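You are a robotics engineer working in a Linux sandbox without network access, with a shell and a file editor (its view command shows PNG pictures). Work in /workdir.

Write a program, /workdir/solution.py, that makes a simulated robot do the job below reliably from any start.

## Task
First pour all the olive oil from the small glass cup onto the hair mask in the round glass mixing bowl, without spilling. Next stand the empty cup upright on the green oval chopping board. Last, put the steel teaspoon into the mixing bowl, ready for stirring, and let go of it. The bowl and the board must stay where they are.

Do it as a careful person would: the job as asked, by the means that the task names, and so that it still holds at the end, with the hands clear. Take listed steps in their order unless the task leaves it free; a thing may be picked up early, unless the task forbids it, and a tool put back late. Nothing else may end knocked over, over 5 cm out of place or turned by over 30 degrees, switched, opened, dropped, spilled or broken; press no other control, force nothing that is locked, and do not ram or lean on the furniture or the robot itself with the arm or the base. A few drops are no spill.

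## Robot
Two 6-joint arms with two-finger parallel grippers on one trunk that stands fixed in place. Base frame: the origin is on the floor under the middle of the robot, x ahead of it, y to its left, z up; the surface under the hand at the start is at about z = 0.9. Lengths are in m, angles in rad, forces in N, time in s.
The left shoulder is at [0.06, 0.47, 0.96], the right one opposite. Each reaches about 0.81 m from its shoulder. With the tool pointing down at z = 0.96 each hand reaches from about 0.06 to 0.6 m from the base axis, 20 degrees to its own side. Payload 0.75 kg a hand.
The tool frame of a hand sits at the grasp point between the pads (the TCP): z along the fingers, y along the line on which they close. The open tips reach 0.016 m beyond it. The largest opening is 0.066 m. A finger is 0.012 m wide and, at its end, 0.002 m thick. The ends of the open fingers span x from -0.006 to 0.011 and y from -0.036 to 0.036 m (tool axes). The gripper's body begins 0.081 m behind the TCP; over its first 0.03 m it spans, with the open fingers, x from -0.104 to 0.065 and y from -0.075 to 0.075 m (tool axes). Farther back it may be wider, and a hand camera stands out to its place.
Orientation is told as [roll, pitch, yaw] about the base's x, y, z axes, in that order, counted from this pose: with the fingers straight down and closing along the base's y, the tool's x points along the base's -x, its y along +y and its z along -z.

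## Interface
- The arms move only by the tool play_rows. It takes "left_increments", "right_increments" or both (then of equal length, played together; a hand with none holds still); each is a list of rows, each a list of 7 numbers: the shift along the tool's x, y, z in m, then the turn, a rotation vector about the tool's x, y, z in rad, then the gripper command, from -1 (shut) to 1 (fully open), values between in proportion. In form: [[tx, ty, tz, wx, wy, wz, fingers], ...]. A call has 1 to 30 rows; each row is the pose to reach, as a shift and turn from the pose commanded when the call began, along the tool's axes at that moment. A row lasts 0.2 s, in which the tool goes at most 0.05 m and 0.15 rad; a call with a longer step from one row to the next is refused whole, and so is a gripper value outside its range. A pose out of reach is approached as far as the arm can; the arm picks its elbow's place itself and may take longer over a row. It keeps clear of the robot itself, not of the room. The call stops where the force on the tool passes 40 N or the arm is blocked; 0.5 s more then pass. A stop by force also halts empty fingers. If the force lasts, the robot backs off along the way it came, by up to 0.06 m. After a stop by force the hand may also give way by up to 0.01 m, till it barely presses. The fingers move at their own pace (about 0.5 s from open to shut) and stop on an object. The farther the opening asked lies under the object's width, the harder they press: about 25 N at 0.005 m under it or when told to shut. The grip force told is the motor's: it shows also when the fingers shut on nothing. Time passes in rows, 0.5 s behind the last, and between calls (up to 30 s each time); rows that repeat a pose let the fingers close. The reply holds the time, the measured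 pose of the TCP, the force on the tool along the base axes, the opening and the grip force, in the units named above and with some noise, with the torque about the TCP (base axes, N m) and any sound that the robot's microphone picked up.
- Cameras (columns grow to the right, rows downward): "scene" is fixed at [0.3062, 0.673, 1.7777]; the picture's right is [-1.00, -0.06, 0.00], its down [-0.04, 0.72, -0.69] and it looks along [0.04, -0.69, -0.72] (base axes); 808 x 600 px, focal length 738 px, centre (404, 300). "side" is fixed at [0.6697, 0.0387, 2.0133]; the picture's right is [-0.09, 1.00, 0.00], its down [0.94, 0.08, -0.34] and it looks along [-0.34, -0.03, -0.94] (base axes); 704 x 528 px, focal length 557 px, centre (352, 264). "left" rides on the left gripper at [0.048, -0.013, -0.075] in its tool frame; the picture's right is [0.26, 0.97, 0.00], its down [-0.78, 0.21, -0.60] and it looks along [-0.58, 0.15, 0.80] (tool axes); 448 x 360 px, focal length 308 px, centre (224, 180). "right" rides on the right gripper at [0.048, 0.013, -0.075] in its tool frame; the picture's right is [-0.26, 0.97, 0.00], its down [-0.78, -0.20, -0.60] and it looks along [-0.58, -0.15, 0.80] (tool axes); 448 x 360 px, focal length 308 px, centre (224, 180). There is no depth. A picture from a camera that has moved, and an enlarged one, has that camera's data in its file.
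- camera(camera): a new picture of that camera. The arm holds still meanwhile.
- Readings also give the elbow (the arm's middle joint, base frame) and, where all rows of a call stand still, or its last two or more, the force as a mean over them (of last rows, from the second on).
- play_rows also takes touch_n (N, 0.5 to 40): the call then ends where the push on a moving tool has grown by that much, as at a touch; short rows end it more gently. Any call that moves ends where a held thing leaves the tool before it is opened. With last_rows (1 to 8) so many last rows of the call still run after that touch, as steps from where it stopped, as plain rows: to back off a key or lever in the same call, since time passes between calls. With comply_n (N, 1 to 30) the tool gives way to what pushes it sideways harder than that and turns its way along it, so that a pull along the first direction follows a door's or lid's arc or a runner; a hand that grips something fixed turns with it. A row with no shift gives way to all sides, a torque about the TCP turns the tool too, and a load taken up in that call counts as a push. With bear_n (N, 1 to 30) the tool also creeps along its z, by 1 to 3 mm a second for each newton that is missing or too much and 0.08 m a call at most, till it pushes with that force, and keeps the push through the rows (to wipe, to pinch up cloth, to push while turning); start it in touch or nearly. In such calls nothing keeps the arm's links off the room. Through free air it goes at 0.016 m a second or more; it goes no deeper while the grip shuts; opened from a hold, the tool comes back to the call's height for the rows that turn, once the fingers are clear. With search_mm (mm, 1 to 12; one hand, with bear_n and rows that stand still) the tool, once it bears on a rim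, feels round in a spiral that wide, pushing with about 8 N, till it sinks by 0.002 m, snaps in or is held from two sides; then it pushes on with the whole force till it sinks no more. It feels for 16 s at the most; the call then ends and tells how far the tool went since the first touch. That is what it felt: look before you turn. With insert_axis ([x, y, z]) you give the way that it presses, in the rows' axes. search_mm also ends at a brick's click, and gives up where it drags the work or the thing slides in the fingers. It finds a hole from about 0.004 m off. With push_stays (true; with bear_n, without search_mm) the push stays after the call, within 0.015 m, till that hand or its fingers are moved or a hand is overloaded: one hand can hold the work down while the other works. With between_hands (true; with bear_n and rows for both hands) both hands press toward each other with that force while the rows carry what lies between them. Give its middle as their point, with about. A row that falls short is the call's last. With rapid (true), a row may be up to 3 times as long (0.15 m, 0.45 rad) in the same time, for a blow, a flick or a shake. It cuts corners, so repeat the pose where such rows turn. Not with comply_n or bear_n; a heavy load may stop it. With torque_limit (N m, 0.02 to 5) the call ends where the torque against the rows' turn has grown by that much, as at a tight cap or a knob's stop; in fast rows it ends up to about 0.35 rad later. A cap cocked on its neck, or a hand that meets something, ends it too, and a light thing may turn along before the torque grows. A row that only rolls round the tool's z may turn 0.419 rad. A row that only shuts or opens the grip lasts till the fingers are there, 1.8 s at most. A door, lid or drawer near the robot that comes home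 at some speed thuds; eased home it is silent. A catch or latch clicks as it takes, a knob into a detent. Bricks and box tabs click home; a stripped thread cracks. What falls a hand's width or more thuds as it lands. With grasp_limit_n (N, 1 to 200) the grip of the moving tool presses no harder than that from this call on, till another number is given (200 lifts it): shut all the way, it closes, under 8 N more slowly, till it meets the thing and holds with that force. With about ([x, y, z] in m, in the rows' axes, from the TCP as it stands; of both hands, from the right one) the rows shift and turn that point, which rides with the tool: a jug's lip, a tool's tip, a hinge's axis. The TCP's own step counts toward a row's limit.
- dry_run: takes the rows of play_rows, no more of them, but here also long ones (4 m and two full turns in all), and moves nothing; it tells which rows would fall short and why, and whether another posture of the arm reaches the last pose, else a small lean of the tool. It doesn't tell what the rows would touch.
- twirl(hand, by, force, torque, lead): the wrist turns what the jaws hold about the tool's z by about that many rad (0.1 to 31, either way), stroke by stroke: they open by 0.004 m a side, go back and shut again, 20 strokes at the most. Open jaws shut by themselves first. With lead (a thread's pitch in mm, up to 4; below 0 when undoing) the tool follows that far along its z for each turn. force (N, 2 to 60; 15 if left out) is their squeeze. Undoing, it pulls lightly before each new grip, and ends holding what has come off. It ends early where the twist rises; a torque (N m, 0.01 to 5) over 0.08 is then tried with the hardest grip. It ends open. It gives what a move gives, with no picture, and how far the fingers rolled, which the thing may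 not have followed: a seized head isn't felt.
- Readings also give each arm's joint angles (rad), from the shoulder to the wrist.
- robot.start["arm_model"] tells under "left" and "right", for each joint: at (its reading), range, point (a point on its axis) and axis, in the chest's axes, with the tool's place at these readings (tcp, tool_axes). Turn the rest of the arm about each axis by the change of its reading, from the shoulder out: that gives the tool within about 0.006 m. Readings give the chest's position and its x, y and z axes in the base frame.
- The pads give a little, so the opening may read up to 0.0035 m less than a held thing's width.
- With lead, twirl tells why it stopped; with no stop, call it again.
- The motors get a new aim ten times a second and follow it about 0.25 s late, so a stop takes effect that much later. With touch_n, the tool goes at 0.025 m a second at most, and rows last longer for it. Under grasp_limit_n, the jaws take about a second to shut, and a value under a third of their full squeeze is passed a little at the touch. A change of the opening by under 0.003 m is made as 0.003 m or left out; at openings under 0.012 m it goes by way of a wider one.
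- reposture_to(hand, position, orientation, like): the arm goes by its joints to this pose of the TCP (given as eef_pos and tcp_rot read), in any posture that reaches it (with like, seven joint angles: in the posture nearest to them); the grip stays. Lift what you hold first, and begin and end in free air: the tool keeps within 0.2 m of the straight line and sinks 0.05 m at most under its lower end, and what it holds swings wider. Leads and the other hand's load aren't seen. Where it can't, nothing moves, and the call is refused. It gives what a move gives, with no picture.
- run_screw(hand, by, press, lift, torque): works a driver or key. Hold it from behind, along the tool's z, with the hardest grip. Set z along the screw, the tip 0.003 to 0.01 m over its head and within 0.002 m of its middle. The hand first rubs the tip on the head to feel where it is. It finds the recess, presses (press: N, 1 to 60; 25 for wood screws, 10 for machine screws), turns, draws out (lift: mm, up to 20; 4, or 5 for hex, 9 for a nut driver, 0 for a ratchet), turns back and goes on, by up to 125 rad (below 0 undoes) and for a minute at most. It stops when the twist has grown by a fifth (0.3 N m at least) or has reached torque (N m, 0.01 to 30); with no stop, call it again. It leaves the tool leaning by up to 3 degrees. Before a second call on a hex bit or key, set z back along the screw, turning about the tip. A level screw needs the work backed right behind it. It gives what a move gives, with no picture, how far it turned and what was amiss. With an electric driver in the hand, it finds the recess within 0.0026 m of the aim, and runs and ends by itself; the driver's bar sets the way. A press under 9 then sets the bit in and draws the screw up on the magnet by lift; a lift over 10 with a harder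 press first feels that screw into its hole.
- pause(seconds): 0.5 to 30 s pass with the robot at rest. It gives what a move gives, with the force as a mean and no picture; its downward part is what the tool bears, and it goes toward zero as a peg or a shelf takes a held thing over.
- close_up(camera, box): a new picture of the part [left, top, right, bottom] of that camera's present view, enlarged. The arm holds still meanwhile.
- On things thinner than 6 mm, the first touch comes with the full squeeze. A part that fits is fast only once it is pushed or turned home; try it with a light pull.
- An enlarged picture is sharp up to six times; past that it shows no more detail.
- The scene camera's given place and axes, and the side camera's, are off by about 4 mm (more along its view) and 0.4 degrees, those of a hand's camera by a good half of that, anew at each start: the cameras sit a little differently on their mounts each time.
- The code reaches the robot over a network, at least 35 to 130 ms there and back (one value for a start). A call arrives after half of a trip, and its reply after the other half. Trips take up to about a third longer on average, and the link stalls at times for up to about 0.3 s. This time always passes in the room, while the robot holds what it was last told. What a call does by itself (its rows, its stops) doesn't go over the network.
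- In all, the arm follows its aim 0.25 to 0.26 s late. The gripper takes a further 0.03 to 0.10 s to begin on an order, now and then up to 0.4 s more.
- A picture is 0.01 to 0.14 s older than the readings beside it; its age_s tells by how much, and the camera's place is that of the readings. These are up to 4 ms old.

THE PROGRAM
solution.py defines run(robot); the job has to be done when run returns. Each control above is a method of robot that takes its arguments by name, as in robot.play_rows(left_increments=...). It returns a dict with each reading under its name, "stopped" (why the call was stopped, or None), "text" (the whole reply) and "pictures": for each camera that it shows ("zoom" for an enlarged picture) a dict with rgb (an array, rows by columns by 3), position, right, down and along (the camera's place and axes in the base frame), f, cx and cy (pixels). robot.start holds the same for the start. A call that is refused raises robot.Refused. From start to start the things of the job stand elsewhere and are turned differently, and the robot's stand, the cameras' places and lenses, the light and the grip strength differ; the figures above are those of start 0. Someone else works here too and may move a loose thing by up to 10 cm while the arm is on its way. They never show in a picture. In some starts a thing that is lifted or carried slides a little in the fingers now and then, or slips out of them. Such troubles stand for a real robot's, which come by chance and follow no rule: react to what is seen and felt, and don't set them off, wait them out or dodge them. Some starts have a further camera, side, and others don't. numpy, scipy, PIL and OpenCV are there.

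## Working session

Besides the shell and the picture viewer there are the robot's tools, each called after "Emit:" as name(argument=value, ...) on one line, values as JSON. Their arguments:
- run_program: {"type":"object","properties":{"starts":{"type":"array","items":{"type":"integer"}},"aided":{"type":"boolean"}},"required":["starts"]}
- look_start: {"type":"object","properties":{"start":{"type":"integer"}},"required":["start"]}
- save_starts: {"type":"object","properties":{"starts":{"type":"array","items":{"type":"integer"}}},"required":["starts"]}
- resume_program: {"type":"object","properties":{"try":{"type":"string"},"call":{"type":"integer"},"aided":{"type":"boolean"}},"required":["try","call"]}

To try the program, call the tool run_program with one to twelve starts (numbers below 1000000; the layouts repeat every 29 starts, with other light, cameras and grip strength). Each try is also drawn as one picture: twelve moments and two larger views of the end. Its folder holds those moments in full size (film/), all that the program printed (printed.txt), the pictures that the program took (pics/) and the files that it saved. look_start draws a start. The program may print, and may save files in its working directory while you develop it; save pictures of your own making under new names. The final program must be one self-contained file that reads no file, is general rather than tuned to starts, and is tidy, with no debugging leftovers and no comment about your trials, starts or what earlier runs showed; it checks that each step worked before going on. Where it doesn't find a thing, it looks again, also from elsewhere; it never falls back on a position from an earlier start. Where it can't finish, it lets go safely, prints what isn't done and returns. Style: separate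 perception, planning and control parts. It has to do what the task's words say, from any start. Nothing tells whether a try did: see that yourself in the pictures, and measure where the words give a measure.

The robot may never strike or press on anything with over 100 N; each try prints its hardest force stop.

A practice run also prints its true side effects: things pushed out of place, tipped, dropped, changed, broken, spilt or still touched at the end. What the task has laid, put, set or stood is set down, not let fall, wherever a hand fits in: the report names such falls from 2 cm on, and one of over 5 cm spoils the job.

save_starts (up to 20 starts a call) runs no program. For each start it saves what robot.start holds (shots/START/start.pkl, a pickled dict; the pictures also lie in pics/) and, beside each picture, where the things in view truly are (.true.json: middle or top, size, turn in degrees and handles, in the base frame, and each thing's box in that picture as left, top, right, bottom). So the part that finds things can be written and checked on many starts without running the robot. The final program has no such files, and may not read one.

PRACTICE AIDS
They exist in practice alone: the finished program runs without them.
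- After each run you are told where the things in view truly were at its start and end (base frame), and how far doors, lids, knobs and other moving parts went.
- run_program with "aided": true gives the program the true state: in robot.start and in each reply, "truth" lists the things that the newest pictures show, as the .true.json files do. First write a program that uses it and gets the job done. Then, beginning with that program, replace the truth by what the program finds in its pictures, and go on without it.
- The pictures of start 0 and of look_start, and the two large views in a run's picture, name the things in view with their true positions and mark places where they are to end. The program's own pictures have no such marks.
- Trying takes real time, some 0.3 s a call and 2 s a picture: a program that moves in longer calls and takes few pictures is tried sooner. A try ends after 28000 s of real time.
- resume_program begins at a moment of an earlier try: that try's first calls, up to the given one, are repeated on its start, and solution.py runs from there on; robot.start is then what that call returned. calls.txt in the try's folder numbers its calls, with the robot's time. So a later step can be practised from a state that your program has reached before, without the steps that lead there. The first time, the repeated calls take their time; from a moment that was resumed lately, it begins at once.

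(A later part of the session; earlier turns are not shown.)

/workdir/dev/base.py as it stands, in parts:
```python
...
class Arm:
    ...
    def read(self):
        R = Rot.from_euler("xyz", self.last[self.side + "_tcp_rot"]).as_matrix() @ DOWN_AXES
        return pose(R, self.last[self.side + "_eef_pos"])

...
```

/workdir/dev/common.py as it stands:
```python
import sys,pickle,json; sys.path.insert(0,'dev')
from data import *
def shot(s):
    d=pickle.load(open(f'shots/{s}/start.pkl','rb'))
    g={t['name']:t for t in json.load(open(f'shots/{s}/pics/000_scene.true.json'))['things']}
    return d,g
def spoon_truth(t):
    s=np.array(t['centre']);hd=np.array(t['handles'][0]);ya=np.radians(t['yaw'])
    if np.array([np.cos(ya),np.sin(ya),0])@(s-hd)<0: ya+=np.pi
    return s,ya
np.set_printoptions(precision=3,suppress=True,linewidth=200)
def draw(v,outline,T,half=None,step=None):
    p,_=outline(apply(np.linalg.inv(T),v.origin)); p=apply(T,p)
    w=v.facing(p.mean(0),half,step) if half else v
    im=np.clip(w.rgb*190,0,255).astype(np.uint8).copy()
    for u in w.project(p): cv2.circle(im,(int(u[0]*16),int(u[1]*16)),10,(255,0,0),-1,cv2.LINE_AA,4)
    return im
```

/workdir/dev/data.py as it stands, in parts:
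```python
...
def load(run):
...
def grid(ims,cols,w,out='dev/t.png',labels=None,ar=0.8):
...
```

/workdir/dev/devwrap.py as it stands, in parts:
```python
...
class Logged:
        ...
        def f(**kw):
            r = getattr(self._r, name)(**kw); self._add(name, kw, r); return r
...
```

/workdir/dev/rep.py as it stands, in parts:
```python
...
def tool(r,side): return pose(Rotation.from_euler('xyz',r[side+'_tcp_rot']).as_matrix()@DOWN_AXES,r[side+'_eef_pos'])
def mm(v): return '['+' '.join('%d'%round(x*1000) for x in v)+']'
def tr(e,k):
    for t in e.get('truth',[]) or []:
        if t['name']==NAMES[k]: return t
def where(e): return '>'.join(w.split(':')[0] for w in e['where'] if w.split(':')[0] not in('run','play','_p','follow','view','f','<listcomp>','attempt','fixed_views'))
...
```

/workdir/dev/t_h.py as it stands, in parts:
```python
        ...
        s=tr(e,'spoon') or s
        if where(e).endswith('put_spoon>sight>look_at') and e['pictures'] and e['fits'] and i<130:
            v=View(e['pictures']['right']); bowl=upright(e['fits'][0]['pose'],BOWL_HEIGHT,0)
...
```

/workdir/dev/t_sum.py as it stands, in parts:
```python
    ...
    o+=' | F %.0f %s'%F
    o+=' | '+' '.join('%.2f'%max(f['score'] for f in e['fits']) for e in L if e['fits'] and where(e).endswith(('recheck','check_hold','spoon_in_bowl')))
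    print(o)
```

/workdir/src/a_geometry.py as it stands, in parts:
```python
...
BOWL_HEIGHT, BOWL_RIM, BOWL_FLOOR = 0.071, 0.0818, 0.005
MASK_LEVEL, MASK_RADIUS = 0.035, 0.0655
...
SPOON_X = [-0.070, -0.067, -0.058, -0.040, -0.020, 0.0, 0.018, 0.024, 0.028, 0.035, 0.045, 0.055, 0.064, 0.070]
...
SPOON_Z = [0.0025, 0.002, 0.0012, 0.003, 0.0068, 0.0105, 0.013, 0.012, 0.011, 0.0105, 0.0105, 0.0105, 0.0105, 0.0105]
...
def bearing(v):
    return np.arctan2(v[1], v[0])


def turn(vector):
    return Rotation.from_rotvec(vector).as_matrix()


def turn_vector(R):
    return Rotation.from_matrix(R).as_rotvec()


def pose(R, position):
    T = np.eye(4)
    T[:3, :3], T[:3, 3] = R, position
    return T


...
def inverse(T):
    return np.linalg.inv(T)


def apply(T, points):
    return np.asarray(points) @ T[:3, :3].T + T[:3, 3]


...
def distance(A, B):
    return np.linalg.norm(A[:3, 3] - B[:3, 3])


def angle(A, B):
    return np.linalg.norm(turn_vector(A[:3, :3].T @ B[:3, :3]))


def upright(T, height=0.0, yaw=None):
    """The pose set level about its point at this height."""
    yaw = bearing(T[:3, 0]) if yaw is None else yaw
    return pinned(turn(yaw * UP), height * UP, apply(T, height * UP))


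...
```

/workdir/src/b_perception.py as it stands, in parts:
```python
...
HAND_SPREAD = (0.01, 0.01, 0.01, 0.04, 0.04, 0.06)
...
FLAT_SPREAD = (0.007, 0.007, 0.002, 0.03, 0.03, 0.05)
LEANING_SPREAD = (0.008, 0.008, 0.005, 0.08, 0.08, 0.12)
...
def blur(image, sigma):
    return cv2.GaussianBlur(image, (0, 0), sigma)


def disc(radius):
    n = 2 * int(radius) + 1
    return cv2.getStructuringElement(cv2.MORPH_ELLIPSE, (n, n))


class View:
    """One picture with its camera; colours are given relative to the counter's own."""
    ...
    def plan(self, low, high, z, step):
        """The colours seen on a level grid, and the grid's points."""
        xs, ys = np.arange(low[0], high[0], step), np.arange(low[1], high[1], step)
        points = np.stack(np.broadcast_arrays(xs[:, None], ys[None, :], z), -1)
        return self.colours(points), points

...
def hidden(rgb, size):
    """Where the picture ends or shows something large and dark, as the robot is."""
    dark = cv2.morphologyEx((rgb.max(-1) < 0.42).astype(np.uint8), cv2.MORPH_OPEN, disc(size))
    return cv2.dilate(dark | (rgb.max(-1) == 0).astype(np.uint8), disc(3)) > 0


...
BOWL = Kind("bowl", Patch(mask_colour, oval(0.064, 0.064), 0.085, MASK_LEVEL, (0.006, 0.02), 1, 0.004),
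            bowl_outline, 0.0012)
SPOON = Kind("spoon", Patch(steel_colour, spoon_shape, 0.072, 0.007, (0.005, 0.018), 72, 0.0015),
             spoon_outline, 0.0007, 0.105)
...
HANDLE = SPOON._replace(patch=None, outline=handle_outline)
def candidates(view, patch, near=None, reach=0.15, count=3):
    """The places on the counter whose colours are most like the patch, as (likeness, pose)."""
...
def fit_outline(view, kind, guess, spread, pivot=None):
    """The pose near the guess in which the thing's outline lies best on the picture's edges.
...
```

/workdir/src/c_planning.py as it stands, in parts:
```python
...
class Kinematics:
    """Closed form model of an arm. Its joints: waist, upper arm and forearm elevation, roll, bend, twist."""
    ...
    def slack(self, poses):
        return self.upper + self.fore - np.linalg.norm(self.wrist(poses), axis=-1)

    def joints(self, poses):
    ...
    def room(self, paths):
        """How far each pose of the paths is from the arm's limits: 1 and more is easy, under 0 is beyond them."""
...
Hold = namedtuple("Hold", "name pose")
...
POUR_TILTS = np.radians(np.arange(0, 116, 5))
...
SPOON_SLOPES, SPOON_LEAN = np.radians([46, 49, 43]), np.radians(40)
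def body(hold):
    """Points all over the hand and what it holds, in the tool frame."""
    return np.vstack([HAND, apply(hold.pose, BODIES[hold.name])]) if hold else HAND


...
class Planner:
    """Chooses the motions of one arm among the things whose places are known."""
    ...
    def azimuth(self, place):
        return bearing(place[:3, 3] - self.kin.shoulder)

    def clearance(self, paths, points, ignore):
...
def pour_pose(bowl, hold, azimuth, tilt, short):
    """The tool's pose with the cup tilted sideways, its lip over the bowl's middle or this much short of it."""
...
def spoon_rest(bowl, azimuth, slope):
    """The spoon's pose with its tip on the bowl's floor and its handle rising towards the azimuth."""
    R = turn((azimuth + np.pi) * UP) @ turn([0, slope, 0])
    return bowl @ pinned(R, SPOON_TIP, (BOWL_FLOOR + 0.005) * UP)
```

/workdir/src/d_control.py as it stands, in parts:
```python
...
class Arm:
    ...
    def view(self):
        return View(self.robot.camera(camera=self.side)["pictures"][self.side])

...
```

View /workdir/dev/t.png

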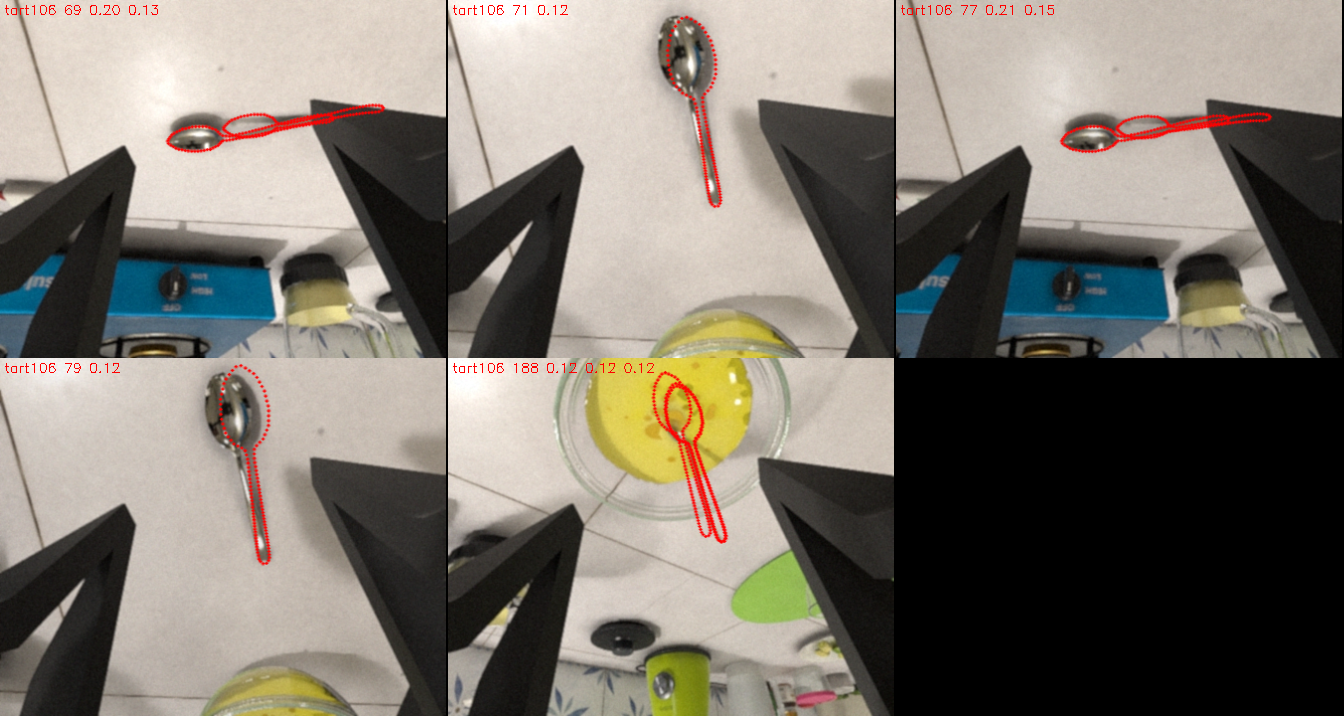

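```bash
cd /workdir; cat > dev/t_x.py <<'E'
exec(open('dev/rep.py').read().split("if __name__")[0])
np.set_printoptions(precision=3,suppress=True,linewidth=200)
L=pickle.load(open('runs/022_start103/log.pkl','rb'))
t=L[98]['text']; print([l for l in t.split('\n') if 'reach' in l]); print(L[96]['right_joint angles'],L[98]['right_joint angles'], L[0]['arm_model']['right']['range'])
K=Kinematics(L[0]['arm_model']['right'],np.array(L[0]['chest position']))
A=L[96]['aim']
for r in L[98]['kw']['right_increments']:
    T=A@pose(turn(r[3:6]),r[:3]); print(mm(T[:3,3]),K.joints(T[None])[0],K.room(T[None]))
print(K.joints(tool(L[98],'right')[None]))
L=pickle.load(open('runs/022_start102/log.pkl','rb'))
K=Kinematics(L[0]['arm_model']['left'],np.array(L[0]['chest position']))
hold=Hold(*L[18]['hold']); h0=Hold(*L[16]['hold']); print(np.degrees(turn_vector(hold.pose[:3,:3]@h0.pose[:3,:3].T)), np.degrees(np.arccos(-inverse(h0.pose)[2,2])),np.degrees(np.arccos(-inverse(hold.pose)[2,2])))
bowl=upright(L[3]['fits'][int(np.argmax([f['score'] for f in L[3]['fits']]))]['pose'],BOWL_HEIGHT); P=Planner(K,L[18]['places']); print(bowl[:3,3],L[18]['places'].keys())
for h in (h0,hold):
  for yaw in np.linspace(-1.2,.6,7):
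    path=np.array([pour_pose(bowl,h,P.azimuth(bowl)+yaw,t,.04) for t in POUR_TILTS]); r=K.room(path)
    print('%.1f room %.2f@%d slack %.3f clr %.3f'%(yaw,r.min(),r.argmin(),K.slack(path).min(),P.clearance(path,body(h),('bowl','cup')).min()),K.joints(path)[r.argmin()])
E
python3 dev/t_x.py
```

```text
['right hand out of reach, approached as far as the arm can: row 5 (row 5: the arm is stretched; short by 0.006 m and 0.017 rad)']
[0.719, 0.503, 0.0, 0.969, -0.01, 1.674, 0.11] [0.703, 0.942, 0.0, 0.271, 0.003, 2.044, 0.038] [[-3.05433, 3.05433], [-1.81514, 1.22173], [0.0, 0.0], [0.03491, 3.10669], [-3.05433, 3.05433], [-1.8326, 2.19911], [-3.05433, 3.05433]]
[437 -144 1023] [0.713 0.849 0.111 0.002 1.693 0.105] [1.051]
[444 -140 1016] [0.709 0.782 0.133 0.005 1.742 0.088] [0.788]
[454 -133 1006] [0.705 0.682 0.176 0.009 1.821 0.066] [0.436]
[463 -127 997] [0.701 0.549 0.255 0.012 1.935 0.046] [0.073]
[471 -122 989] [0.698 0.382 0.382 0.014 2.09  0.031] [-0.213]
[474 -121 986] [0.697 0.374 0.374 0.015 2.093 0.025] [-0.329]
[[0.703 0.436 0.354 0.005 2.04  0.038]]
[ -0.682 -11.947   0.427] 44.35744162587747 32.757664248271986
[ 0.459 -0.097  0.903] dict_keys(['bowl', 'board', 'cup', 'jug'])
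-1.2 room -8.08@17 slack -0.163 clr 0.010 [-0.728  0.763 -0.24  -1.66   0.632 -3.065]
-0.9 room -7.52@16 slack -0.108 clr 0.050 [-0.834  0.875 -0.283 -1.867  0.247 -2.987]
-0.6 room -1.64@0 slack -0.053 clr 0.094 [-0.681  0.371  0.371 -0.628  1.472  0.741]
-0.3 room -0.24@0 slack -0.004 clr 0.099 [-0.724  0.403  0.403 -0.448  1.336  0.449]
0.0 room 0.79@3 slack 0.032 clr 0.099 [-0.876  0.776  0.128  0.065  0.922  0.125]
0.3 room -0.55@23 slack -0.015 clr 0.099 [-1.319  0.167  0.167  1.781  1.404  0.365]
0.6 room -2.63@23 slack -0.088 clr 0.099 [-1.318  0.149  0.149  1.828  1.696  0.416]
-1.2 room -7.73@17 slack -0.180 clr 0.013 [-0.798  0.844 -0.273 -1.79   0.361 -2.953]
-0.9 room -3.92@0 slack -0.133 clr 0.038 [-0.709  0.368  0.368 -0.567  1.761  0.953]
-0.6 room -2.56@0 slack -0.086 clr 0.078 [-0.713  0.394  0.394 -0.487  1.642  0.694]
-0.3 room -1.31@0 slack -0.042 clr 0.099 [-0.743  0.423  0.423 -0.361  1.542  0.407]
0.0 room -0.34@3 slack -0.008 clr 0.099 [-0.884  0.473  0.473  0.077  1.474  0.13 ]
0.3 room -1.67@23 slack -0.055 clr 0.099 [-1.322  0.151  0.151  1.843  1.61   0.338]
0.6 room -3.73@23 slack -0.127 clr 0.099 [-1.304  0.136  0.136  1.896  1.882  0.407]
```

```bash
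cd /workdir; cat > dev/t_rc.py <<'E'
import sys,glob
exec(open('dev/rep.py').read().split("if __name__")[0])
R={}
for d in sorted(glob.glob('runs/0*')):
    if int(d[5:8])<int(sys.argv[1]) or not os.path.exists(d+'/log.pkl'): continue
    L=pickle.load(open(d+'/log.pkl','rb')); n=0; last={}
    for i,e in enumerate(L):
        w=where(e)
        for k in('cup','spoon'):
            if tr(e,k): last[k]=tr(e,k)
        if 'look_at' in w: n=0
        if w.endswith('recheck') and e['fits']:
            f=e['fits'][0]; n+=1; k=f['kind']
            c=apply(f['pose'],[0,0,.025 if k=='cup' else .007]); err=np.linalg.norm((c-last[k]['centre'])[:2])
            R.setdefault((k,n),[]).append((round(f['score'],2),round(f['seen'],2),round(err*1000),d[5:],i))
for k,v in sorted(R.items()):
    good=[x for x in v if x[2]<22]; a=np.array([x[:2] for x in good])
    print(k,len(good),'score',np.percentile(a[:,0],[0,5,50]),'seen',np.percentile(a[:,1],[0,5,50]))
    print('   low',sorted(good)[:4]); print('   lowseen',sorted(good,key=lambda x:x[1])[:4]); print('   far',[x for x in v if x[2]>=22])
E
sed -i '1s/import sys,glob/import sys,glob,os/' dev/t_rc.py; python3 dev/t_rc.py 8
```

```text
Traceback (most recent call last):
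  File "/workdir/dev/t_rc.py", line 14, in <module>
    c=apply(f['pose'],[0,0,.025 if k=='cup' else .007]); err=np.linalg.norm((c-last[k]['centre'])[:2])
                                                                               ~~~~^^^
KeyError: 'bowl'
```

```bash
cd /workdir; sed -i "s/if w.endswith('recheck') and e\['fits'\]:/if w.endswith('recheck') and e['fits'] and e['fits'][0]['kind'] in last:/" dev/t_rc.py; python3 dev/t_rc.py 8 | cut -c1-600
```

```text
('cup', 1) 46 score [0.13 0.17 0.22] seen [0.54  0.573 0.685]
   low [(0.13, np.float64(0.66), 14, '012_start25', 70), (0.15, np.float64(0.68), 3, '021_start61', 10), (0.17, np.float64(0.7), 7, '012_start27', 9), (0.17, np.float64(0.73), 4, '018_start25', 10)]
   lowseen [(0.22, np.float64(0.54), 4, '010_start11', 10), (0.23, np.float64(0.56), 5, '012_start28', 10), (0.28, np.float64(0.57), 2, '010_start20', 10), (0.26, np.float64(0.58), 3, '010_start16', 10)]
   far []
('cup', 2) 44 score [0.17 0.19 0.23] seen [0.42  0.431 0.51 ]
   low [(0.17, np.float64(0.44), 14, '012_start27', 11), (0.18, np.float64(0.6), 8, '022_start107', 12), (0.19, np.float64(0.46), 2, '010_start22', 16), (0.19, np.float64(0.55), 8, '022_start103', 12)]
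   lowseen [(0.2, np.float64(0.42), 10, '022_start106', 12), (0.24, np.float64(0.43), 5, '009_start8', 12), (0.24, np.float64(0.43), 3, '021_start65', 14), (0.17, np.float64(0.44), 14, '012_start27', 11)]
   far [(0.15, np.float64(0.59), 111, '012_start25', 75), (0.17, np.float64(0.41), 34, '022_start101', 11)]
('spoon', 1) 148 score [0.1  0.13 0.18] seen [0.66  0.807 0.95 ]
   low [(0.1, np.float64(1.0), 7, '022_start106', 103), (0.11, np.float64(1.0), 9, '022_start106', 87), (0.12, np.float64(1.0), 9, '022_start106', 79), (0.12, np.float64(1.0), 11, '019_start45', 64)]
   lowseen [(0.17, np.float64(0.66), 2, '021_start54', 74), (0.18, np.float64(0.73), 3, '019_start46', 336), (0.19, np.float64(0.74), 5, '018_start25', 100), (0.2, np.float64(0.75), 2, '018_start25', 75)]
   far []
('spoon', 2) 126 score [0.13 0.15 0.19] seen [0.5  0.56 0.65]
   low [(0.13, np.float64(0.62), 8, '020_start45', 58), (0.14, np.float64(0.67), 2, '020_start47', 307), (0.14, np.float64(0.67), 3, '019_start45', 14), (0.14, np.float64(0.79), 2, '020_start49', 256)]
   lowseen [(0.17, np.float64(0.5), 10, '010_start13', 69), (0.21, np.float64(0.51), 6, '009_start8', 69), (0.16, np.float64(0.53), 3, '009_start5', 97), (0.17, np.float64(0.53), 1, '010_start17', 72)]
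   far [(0.03, np.float64(0.55), 77, '010_start21', 72), (0.03, np.float64(0.65), 50, '012_start23', 69), (0.1, np.float64(0.47), 88, '018_start0', 71), (0.18, np.float64(0.43), 39, '019_start47', 13), (0.05, np.float64(0.61), 60, '020_start45', 15), (0.2, np.float64(0.42), 88, '020_start47', 53), (0.18, np.float64(0.39), 42, '022_start103', 73), (0.06, np.float64(0.63), 54, '022_start104', 76)]
('spoon', 3) 77 score [0.13  0.148 0.2  ] seen [0.51 0.56 0.65]
   low [(0.13, np.float64(0.7), 3, '018_start5', 77), (0.14, np.float64(0.64), 3, '019_start46', 309), (0.14, np.float64(0.7), 6, '019_start46', 193), (0.14, np.float64(0.7), 7, '019_start45', 349)]
   lowseen [(0.23, np.float64(0.51), 7, '009_start8', 76), (0.25, np.float64(0.51), 2, '010_start21', 92), (0.18, np.float64(0.55), 10, '012_start28', 134), (0.17, np.float64(0.56), 12, '010_start13', 77)]
   far [(0.23, np.float64(0.74), 22, '019_start46', 345), (0.15, np.float64(0.58), 30, '019_start47', 16)]
('spoon', 4) 38 score [0.14  0.148 0.2  ] seen [0.58 0.6  0.67]
   low [(0.14, np.float64(0.65), 2, '019_start46', 312), (0.14, np.float64(0.71), 6, '019_start46', 197), (0.15, np.float64(0.67), 5, '019_start46', 19), (0.15, np.float64(0.71), 8, '018_start5', 79)]
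   lowseen [(0.2, np.float64(0.58), 11, '010_start22', 80), (0.17, np.float64(0.6), 8, '010_start14', 84), (0.19, np.float64(0.6), 2, '010_start17', 84), (0.23, np.float64(0.61), 3, '019_start45', 205)]
   far []
('spoon', 5) 11 score [0.14 0.15 0.18] seen [0.59  0.595 0.65 ]
   low [(0.14, np.float64(0.65), 3, '019_start45', 354), (0.16, np.float64(0.67), 5, '012_start14', 91), (0.17, np.float64(0.6), 6, '019_start45', 321), (0.18, np.float64(0.59), 12, '010_start22', 82)]
   lowseen [(0.18, np.float64(0.59), 12, '010_start22', 82), (0.17, np.float64(0.6), 6, '019_start45', 321), (0.18, np.float64(0.61), 9, '010_start14', 87), (0.18, np.float64(0.62), 4, '010_start17', 87)]
   far []
('spoon', 6) 2 score [0.34  0.343 0.365] seen [1. 1. 1.]
   low [(0.34, np.float64(1.0), 17, '010_start14', 105), (0.39, np.float64(1.0), 3, '010_start17', 101)]
   lowseen [(0.34, np.float64(1.0), 17, '010_start14', 105), (0.39, np.float64(1.0), 3, '010_start17', 101)]
   far []
```

```bash
cd /workdir; cat > dev/t_r1.py <<'E'
import sys,glob,os
exec(open('dev/rep.py').read().split("if __name__")[0])
rows=[]
for d in sorted(glob.glob('runs/0*')):
    if int(d[5:8])<17 or not os.path.exists(d+'/log.pkl'): continue
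    L=load(d); n=0
    for i,e in enumerate(L):
        w=where(e)
        if 'look_at' in w: n=0
        if w.endswith('recheck') and e['fits'] and e['fits'][0]['kind']=='spoon':
            n+=1
            if n>1: continue
            f=e['fits'][0]; v=View(e['pictures']['right'])
            a=fit_outline(v,SPOON,f['guess'],(0.012,0.012,0.002,0.03,0.03,0.06))
            c=candidates(v,SPOON.patch,f['guess'],0.12,1)[0]; b=fit_outline(v,SPOON,c[1],FLAT_SPREAD)
            rows.append((f['score'],a.score,b.score,c[0],distance(a.pose,f['pose'])*1e3,distance(b.pose,f['pose'])*1e3,np.degrees(angle(b.pose,f['pose']))))
            if max(rows[-1][4:6])>2.5 or f['score']<.135: print(d[5:],i,np.round(rows[-1],2))
rows=np.array(rows); print(len(rows),np.percentile(rows,[0,5,50],axis=0).round(2))
E
time python3 dev/t_r1.py
```

```text
018_start25 75 [ 0.2   0.2   0.07  0.45  0.28 30.36  9.7 ]
018_start25 100 [ 0.19  0.21  0.09  0.46  5.86 37.56  2.81]
019_start45 64 [ 0.12  0.16  0.17  0.69 12.02 11.1   9.23]
019_start45 71 [0.13 0.17 0.17 0.69 8.5  8.39 9.88]
019_start45 307 [0.15 0.15 0.15 0.73 5.08 0.08 0.6 ]
019_start46 187 [0.15 0.18 0.18 0.76 7.31 8.21 4.41]
019_start46 218 [ 0.17  0.2   0.2   0.66 16.64 16.41  4.33]
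019_start46 336 [  0.18   0.19   0.1    0.51   0.2   19.8  175.81]
019_start46 364 [ 0.17  0.17  0.09  0.49  1.41 67.96 19.71]
019_start47 10 [0.15 0.16 0.16 0.72 0.42 3.06 0.6 ]
019_start47 36 [ 0.13  0.14  0.14  0.77  8.55  9.39 11.44]
019_start47 113 [0.16 0.17 0.17 0.72 5.06 5.24 3.64]
019_start47 166 [0.17 0.17 0.18 0.77 1.68 3.83 0.88]
019_start47 344 [0.13 0.13 0.13 0.8  0.32 1.48 1.25]
020_start45 54 [  0.19   0.19   0.14   0.59   0.1  147.5   27.1 ]
020_start46 85 [0.17 0.17 0.13 0.78 0.47 6.14 9.29]
020_start46 120 [0.15 0.15 0.16 0.74 4.19 1.63 1.55]
020_start46 316 [ 0.14  0.14  0.12  0.65  0.2  10.3   7.92]
020_start47 10 [0.14 0.16 0.14 0.78 3.99 3.24 2.6 ]
020_start47 385 [0.25 0.23 0.23 0.73 5.81 5.84 4.44]
020_start49 251 [0.13 0.13 0.13 0.76 0.09 0.81 0.37]
020_start49 334 [  0.17   0.17   0.11   0.54   0.9    5.56 174.38]
020_start49 396 [  0.13   0.13   0.09   0.75   0.2    5.86 178.53]
020_start49 429 [ 0.14  0.14  0.13  0.83  0.5   4.82 10.71]
021_start54 74 [ 0.17  0.17  0.05  0.52  0.22 36.67 11.6 ]
021_start62 75 [0.21 0.21 0.2  0.78 0.59 4.1  1.95]
021_start71 74 [0.15 0.14 0.15 0.8  3.01 0.39 1.29]
022_start103 97 [0.18 0.18 0.19 0.55 0.85 4.03 1.67]
022_start105 69 [0.13 0.13 0.13 0.81 0.17 0.5  0.42]
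022_start106 71 [0.12 0.13 0.13 0.8  6.77 6.33 4.42]
022_start106 79 [0.12 0.12 0.13 0.8  2.   1.09 0.98]
022_start106 87 [0.11 0.11 0.12 0.79 5.68 8.77 4.78]
022_start106 95 [0.12 0.12 0.12 0.8  0.26 1.01 1.69]
022_start106 103 [0.1  0.11 0.12 0.8  7.43 7.44 3.37]
022_start106 111 [0.12 0.12 0.12 0.8  0.24 0.78 0.38]
022_start106 119 [0.13 0.13 0.13 0.8  0.81 7.39 4.75]
116 [[0.1  0.11 0.05 0.45 0.07 0.08 0.07]
 [0.12 0.13 0.11 0.54 0.12 0.12 0.21]
 [0.18 0.18 0.17 0.75 0.44 0.8  0.77]]
real	1m35.561s
user	1m34.989s
sys	0m2.759s
```

```bash
cd /workdir; python3 dev/rep.py 022_start106 172 184 | cut -c1-200; python3 - <<'E'
exec(open('dev/rep.py').read().split("if __name__")[0])
L=load('runs/022_start106')
ims=[L[i]['pictures']['right']['rgb'] for i in range(172,189) if 'right' in L[i]['pictures']]
ims.append(cv2.resize(ims[-1][0:200,100:350],(448,360),interpolation=cv2.INTER_CUBIC))
grid(ims[-3:],3,448)
E
```

```text
172 t_spoon>take_spoon>straddle_handle right
173 spoon>take_spoon>grasp>set_fingers  t275 [398 -262 917] lag[0 0 -4] w5.6 Fz1 | [404 -282 907] tilt 18 z[896 919]
174 put_spoon>take_spoon>rise>reach  t276 [397 -263 942] lag[1 1 12] w5.6 Fz-9 | [403 -283 932] tilt 16 z[921 943]
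175 put_spoon>take_spoon>rise>reach  t277 [398 -262 957] lag[2 1 12] w5.6 Fz-6 | [404 -283 947] tilt 18 z[936 959]
176 put_spoon>take_spoon>check_hold right {spoon 0.38 0.26 [403 -274 940] d[2 0 -1] r[2 0 1]}
177 put_spoon>lean_spoon>carry  t283 [385 -37 1062] lag[-2 -2 16] w5.6 Fz-1 | [384 -46 1038] tilt 47 z[983 1094]
178 put_spoon>lean_spoon>bowl_shift scene {bowl 0.15 0.97 [364 -67 974] d[1 3 2] r[0 0 0]} {bowl 0.14 1.00 [364 -72 970] d[1 -3 0] r[0 0 1]} {bowl 0.14 0.97 [361 -72 971] d[-3 -1 1] r[0 0 0]}
179 put_spoon>lean_spoon>check_hold right {spoon 0.37 0.27 [390 -33 1040] d[3 3 -1] r[ 5 -4  1]}
180 put_spoon>lean_spoon>reach  t286 [383 -32 1035] lag[1 2 -1] w5.5 Fz-5 | [381 -42 1012] tilt 46 z[958 1065]
181 put_spoon>lean_spoon>reach  t287 [386 -28 1017] lag[2 2 -1] w5.5 Fz-5 | [383 -38 995] tilt 44 z[943 1047]
182 put_spoon>lean_spoon>reach  t290 [396 -17 982] lag[-2 1 -5] w5.5 Fz6 | [394 -27 960] tilt 44 z[908 1012]
183 put_spoon>lean_spoon>reach  t291 [393 -17 978] lag[-2 0 -6] w1.7 Fz6 | [392 -28 955] tilt 95 z[904 1005]
184 oon>lean_spoon>release>set_fingers  t293 [393 -16 978] lag[-2 0 -6] w23.8 Fz-1 | [391 -29 950] tilt 94 z[896 1003]
```

View /workdir/dev/t.png

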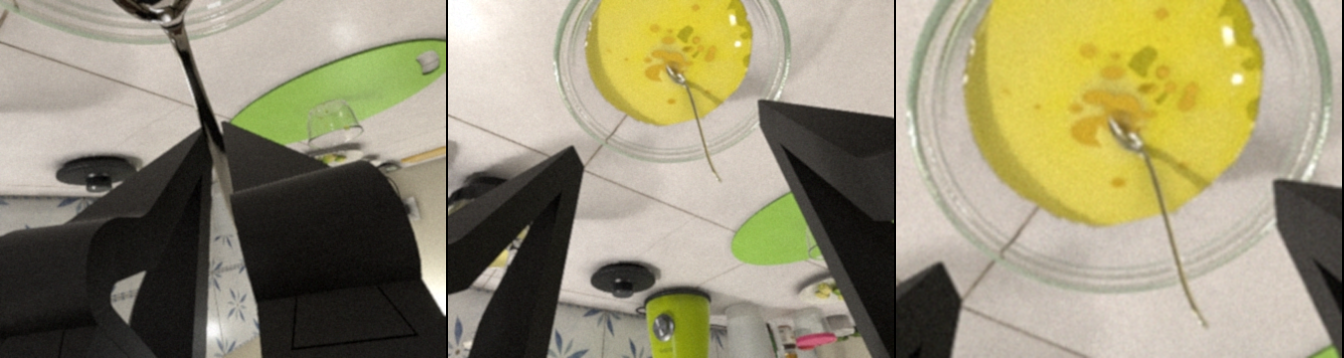

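```bash
cd /workdir; cat > dev/t_hb.py <<'E'
import sys,glob,os
exec(open('dev/rep.py').read().split("if __name__")[0])
def edge_outline(eye):
    xs=np.linspace(-0.068,0.02,40); line=np.column_stack([xs,0*xs,np.interp(xs,SPOON_X,SPOON_Z)])
    t=np.gradient(line,axis=0); t/=np.linalg.norm(t,axis=1,keepdims=True)
    return np.vstack([line+[0,0,.001],line-[0,0,.001]]),np.vstack([t,t])
EDGE=SPOON._replace(patch=None,outline=edge_outline)
def sc(v,bowl,az):
    turns=(0,.25,-.25,.5,-.5,.75,-.75)
    G=[spoon_rest(bowl,az+a,SPOON_LEAN) for a in turns]
    s=lambda k,gs: max(f.score*(f.seen>.6) for f in (fit_outline(v,k,g,LEANING_SPREAD) for g in gs))
    return s(HANDLE,G), s(EDGE,[g@pose(turn([r,0,0]),[0,0,0]) for g in G for r in (1.57,-1.57)])
pos=[];neg=[]
for d in sorted(glob.glob('runs/0*')):
    if int(d[5:8]) not in (17,18,21,22) or not os.path.exists(d+'/log.pkl'): continue
    L=load(d); K=Kinematics(L[0]['arm_model']['right'],np.array(L[0]['chest position'])); done=False
    for i,e in enumerate(L):
        w=where(e)
        if e['call']=='camera' and w.endswith('put_spoon>sight>look_at') and e['fits']:
            bowl=upright(max(e['fits'],key=lambda f:f['score'])['pose'],BOWL_HEIGHT,0); az=bearing(bowl[:3,3]-K.shoulder)
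            if not done: neg.append((*np.round(sc(View(e['pictures']['right']),bowl,az),2),d[5:],i)); done=True
        if e['call']=='camera' and w.endswith('spoon_in_bowl'):
            t=tr(L[i-1],'spoon') or tr(L[i-2],'spoon'); inb=np.linalg.norm(np.subtract(t['centre'],tr(L[0],'bowl')['centre'])[:2])<.07
            (pos if inb else neg).append((*np.round(sc(View(e['pictures']['right']),bowl,az),2),d[5:],i))
f=lambda v:' '.join('%.2f/%.2f'%x[:2] for x in v)
print('pos',f(pos)); print('neg',f(neg))
E
time python3 dev/t_hb.py
```

```text
pos 0.33/0.23 0.26/0.20 0.34/0.26 0.32/0.22 0.38/0.28 0.31/0.27 0.38/0.28 0.28/0.21 0.34/0.22 0.34/0.22 0.35/0.22 0.33/0.22 0.37/0.26 0.30/0.21 0.12/0.23 0.34/0.22 0.32/0.22
neg 0.06/0.04 0.05/0.11 0.05/0.04 0.09/0.15 0.04/0.16 0.15/0.25 0.05/0.05 0.04/0.15 0.06/0.04 0.16/0.19 0.04/0.04 0.05/0.04 0.15/0.18 0.06/0.05 0.09/0.11 0.05/0.20 0.10/0.19 0.05/0.18 0.05/0.17
real	2m35.265s
user	2m32.530s
sys	0m5.536s
```

```bash
cd /workdir; cat > dev/mk_hb.py <<'E'
import sys,glob,os
exec(open('dev/rep.py').read().split("if __name__")[0])
D=[]
for d in sorted(glob.glob('runs/0*')):
    if int(d[5:8])<9 or int(d[5:8]) in(19,20) or not os.path.exists(d+'/log.pkl'): continue
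    try: L=load(d)
    except Exception as x: print(d,x); continue
    t=None;bowl=None
    for i,e in enumerate(L):
        w=where(e); t=tr(e,'spoon') or t
        if e['call']!='camera' or 'right' not in e['pictures'] or t is None: continue
        inb=np.linalg.norm(np.subtract(t['centre'],tr(L[0],'bowl')['centre'])[:2])<.07 and t['centre'][2]<.97
        if w.endswith('put_spoon>sight>look_at') and e['fits'] and e['fits'][0]['kind']=='bowl':
            bowl=upright(max(e['fits'],key=lambda f:f['score'])['pose'],BOWL_HEIGHT,0); D.append((inb,d[5:],i,e['pictures']['right'],bowl))
        if w.endswith('spoon_in_bowl') and bowl is not None: D.append((inb,d[5:],i,e['pictures']['right'],bowl))
pickle.dump(D,open('dev/hb.pkl','wb')); print(len(D),sum(x[0] for x in D))
E
python3 dev/mk_hb.py
cat > dev/t_hb2.py <<'E'
exec(open('dev/rep.py').read().split("if __name__")[0])
D=pickle.load(open('dev/hb.pkl','rb'))
def line(view,bowl):
    step=0.001
    rgb,points=view.plan(bowl[:2,3]-0.08,bowl[:2,3]+0.08,bowl[2,3]+MASK_LEVEL,step)
    im=np.clip(blur(rgb,0.7)*160,0,255).astype(np.uint8)
    odd=np.abs(im.astype(np.float32)-cv2.medianBlur(im,21)).max(-1)/160
    odd=cv2.dilate(odd,disc(1))
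    a,b=np.meshgrid(np.radians(np.arange(0,360,1.5)),np.radians(np.arange(-36,37,3)))
    s=np.linspace(0,0.036,25)[:,None,None]
    x=(80+(0.058*np.cos(a)-s*np.cos(a+b))/step).astype(int); y=(80+(0.058*np.sin(a)-s*np.sin(a+b))/step).astype(int)
    sc=np.percentile(odd[x,y],12,axis=0); k=np.unravel_index(sc.argmax(),sc.shape)
    vis=im.copy(); cv2.line(vis,(int(y[0][k]),int(x[0][k])),(int(y[-1][k]),int(x[-1][k])),(255,0,0),1)
    return sc.max(),np.hstack([vis,np.repeat(np.clip(odd*800,0,255).astype(np.uint8)[...,None],3,2)])
R=[]
for inb,n,i,p,bowl in D:
    v=View(p); f=fit_outline(v,BOWL,bowl,HAND_SPREAD)
    R.append((inb,*line(v,upright(f.pose,MASK_LEVEL,0)),n,i))
P=sorted([r for r in R if r[0]],key=lambda r:r[1]); N=sorted([r for r in R if not r[0]],key=lambda r:-r[1])
print('pos',[round(float(r[1]),3) for r in P][:20]); print('neg',[round(float(r[1]),3) for r in N][:20])
S=P[:6]+N[:6]; grid([r[2] for r in S],3,440,labels=['%s %d %.2f'%(r[3][-7:],r[4],r[1]) for r in S])
E
time python3 dev/t_hb2.py
```

```text
117 30
pos [0.079, 0.081, 0.084, 0.181, 0.219, 0.274, 0.279, 0.287, 0.293, 0.3, 0.306, 0.306, 0.306, 0.318, 0.319, 0.325, 0.338, 0.34, 0.35, 0.36]
neg [0.442, 0.293, 0.265, 0.261, 0.25, 0.244, 0.242, 0.21, 0.169, 0.125, 0.124, 0.123, 0.119, 0.112, 0.112, 0.109, 0.106, 0.103, 0.1, 0.096]
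real	0m50.403s
user	0m49.560s
sys	0m2.233s
```

View /workdir/dev/t.png

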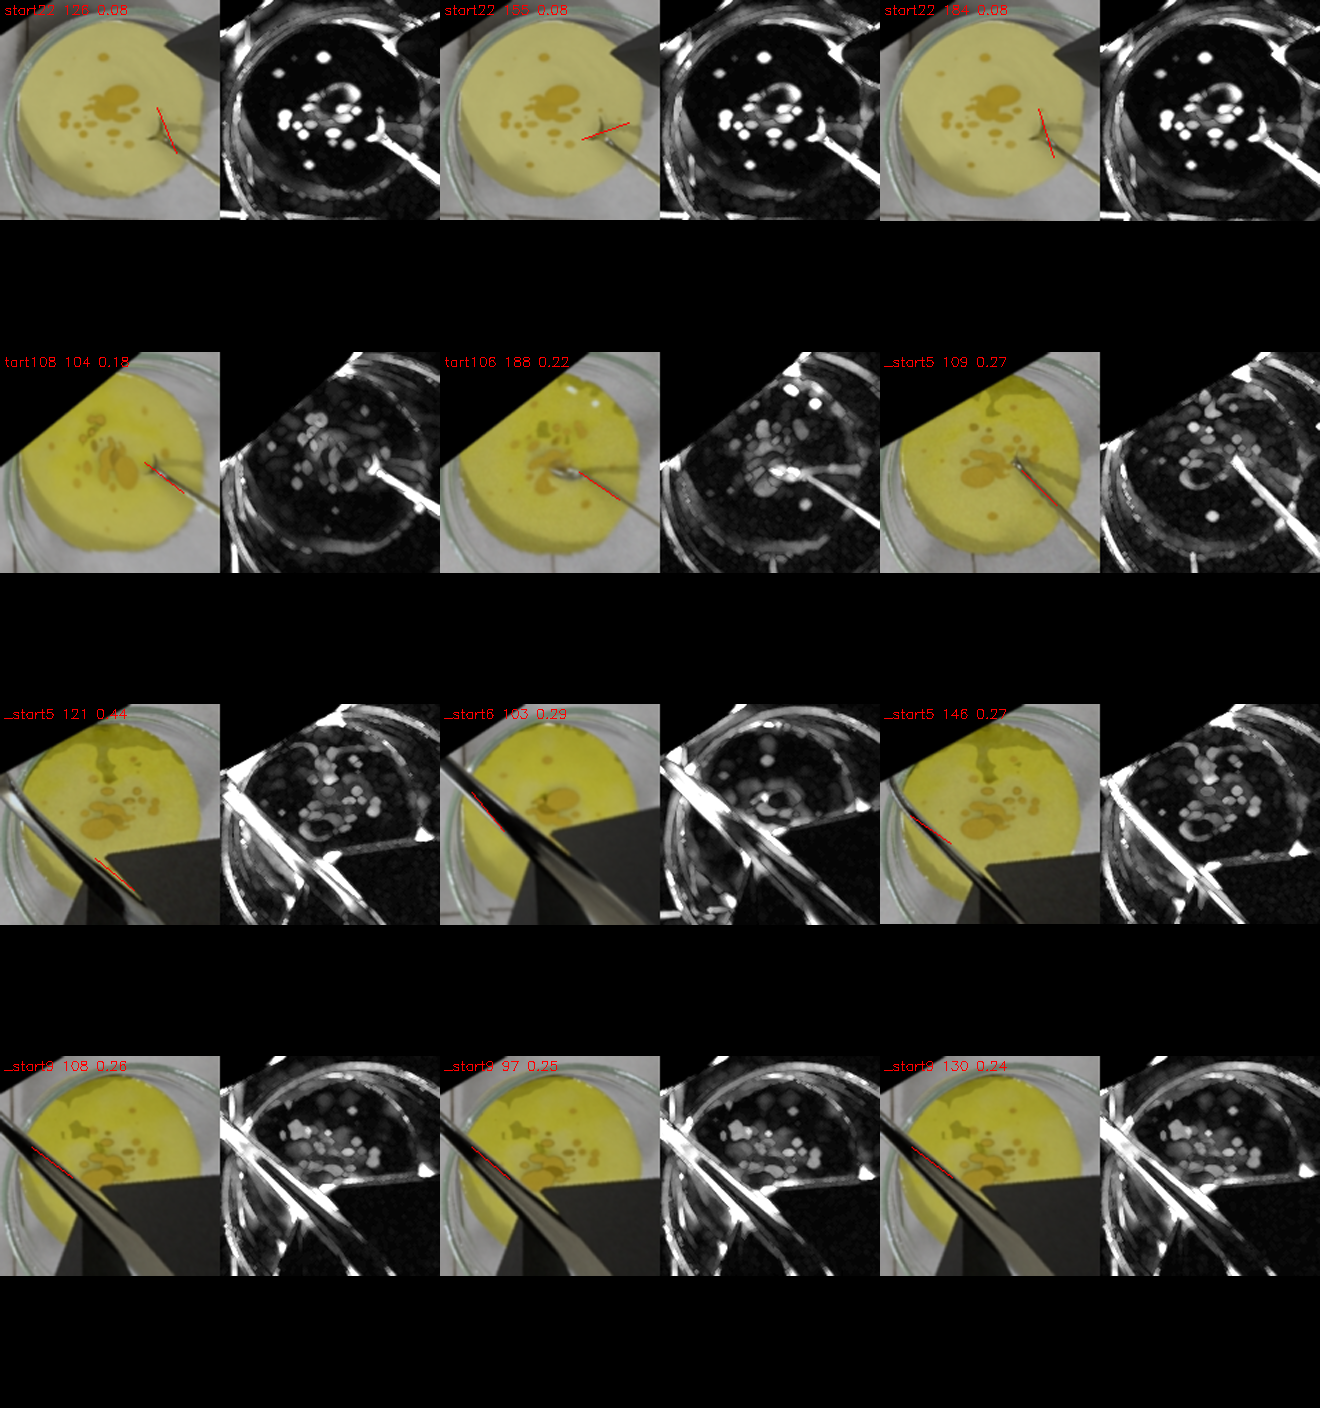

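```bash
cd /workdir; sed -i "s/inb=np.linalg.norm/held=next(x for x in L[i::-1] if 'right_grip_width' in x)['right_grip_width']<.02\n        if held: continue\n        inb=np.linalg.norm/" dev/mk_hb.py; python3 dev/mk_hb.py
cat > dev/t_hb2.py <<'E'
exec(open('dev/rep.py').read().split("if __name__")[0])
D=pickle.load(open('dev/hb.pkl','rb'))
def line(view,bowl):
    half,step=0.11,0.001
    rgb,_=view.plan(bowl[:2,3]-half,bowl[:2,3]+half,bowl[2,3]+MASK_LEVEL,step)
    im=np.clip(blur(rgb,0.7)*160,0,255).astype(np.uint8)
    odd=cv2.dilate(np.abs(im.astype(np.float32)-cv2.medianBlur(im,21)).max(-1)/160,disc(1))
    odd[hidden(rgb,8)]=0
    a,b,s=np.meshgrid(np.radians(np.arange(0,360,1)),np.radians(np.arange(-30,31,3)),np.linspace(-0.02,0.035,45))
    x,y=(np.round((half+MASK_RADIUS*f(a)+s*f(a+b))/step).astype(int) for f in(np.cos,np.sin))
    sc=np.percentile(odd[x,y],8,axis=-1); k=np.unravel_index(sc.argmax(),sc.shape)
    vis=im.copy(); cv2.line(vis,(int(y[k][0]),int(x[k][0])),(int(y[k][-1]),int(x[k][-1])),(255,0,0),1)
    return sc.max(),vis
R=[]
for inb,n,i,p,bowl in D:
    v=View(p); f=fit_outline(v,BOWL,bowl,HAND_SPREAD)
    R.append((inb,*line(v,upright(f.pose,MASK_LEVEL,0)),n,i))
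P=sorted([r for r in R if r[0]],key=lambda r:r[1]); N=sorted([r for r in R if not r[0]],key=lambda r:-r[1])
print('pos',[round(float(r[1]),3) for r in P][:20]); print('neg',[round(float(r[1]),3) for r in N][:20])
S=P[:4]+N[:4]; grid([r[2] for r in S],4,300,labels=['%s %d %.2f'%(r[3][-7:],r[4],r[1]) for r in S])
E
time python3 dev/t_hb2.py
```

```text
104 30
pos [0.204, 0.213, 0.222, 0.25, 0.256, 0.266, 0.278, 0.3, 0.304, 0.306, 0.312, 0.319, 0.319, 0.325, 0.338, 0.341, 0.341, 0.35, 0.35, 0.354]
neg [0.1, 0.094, 0.091, 0.091, 0.087, 0.087, 0.087, 0.087, 0.062, 0.059, 0.056, 0.053, 0.053, 0.05, 0.05, 0.05, 0.047, 0.047, 0.047, 0.047]
real	0m43.017s
user	0m42.664s
sys	0m1.778s
```

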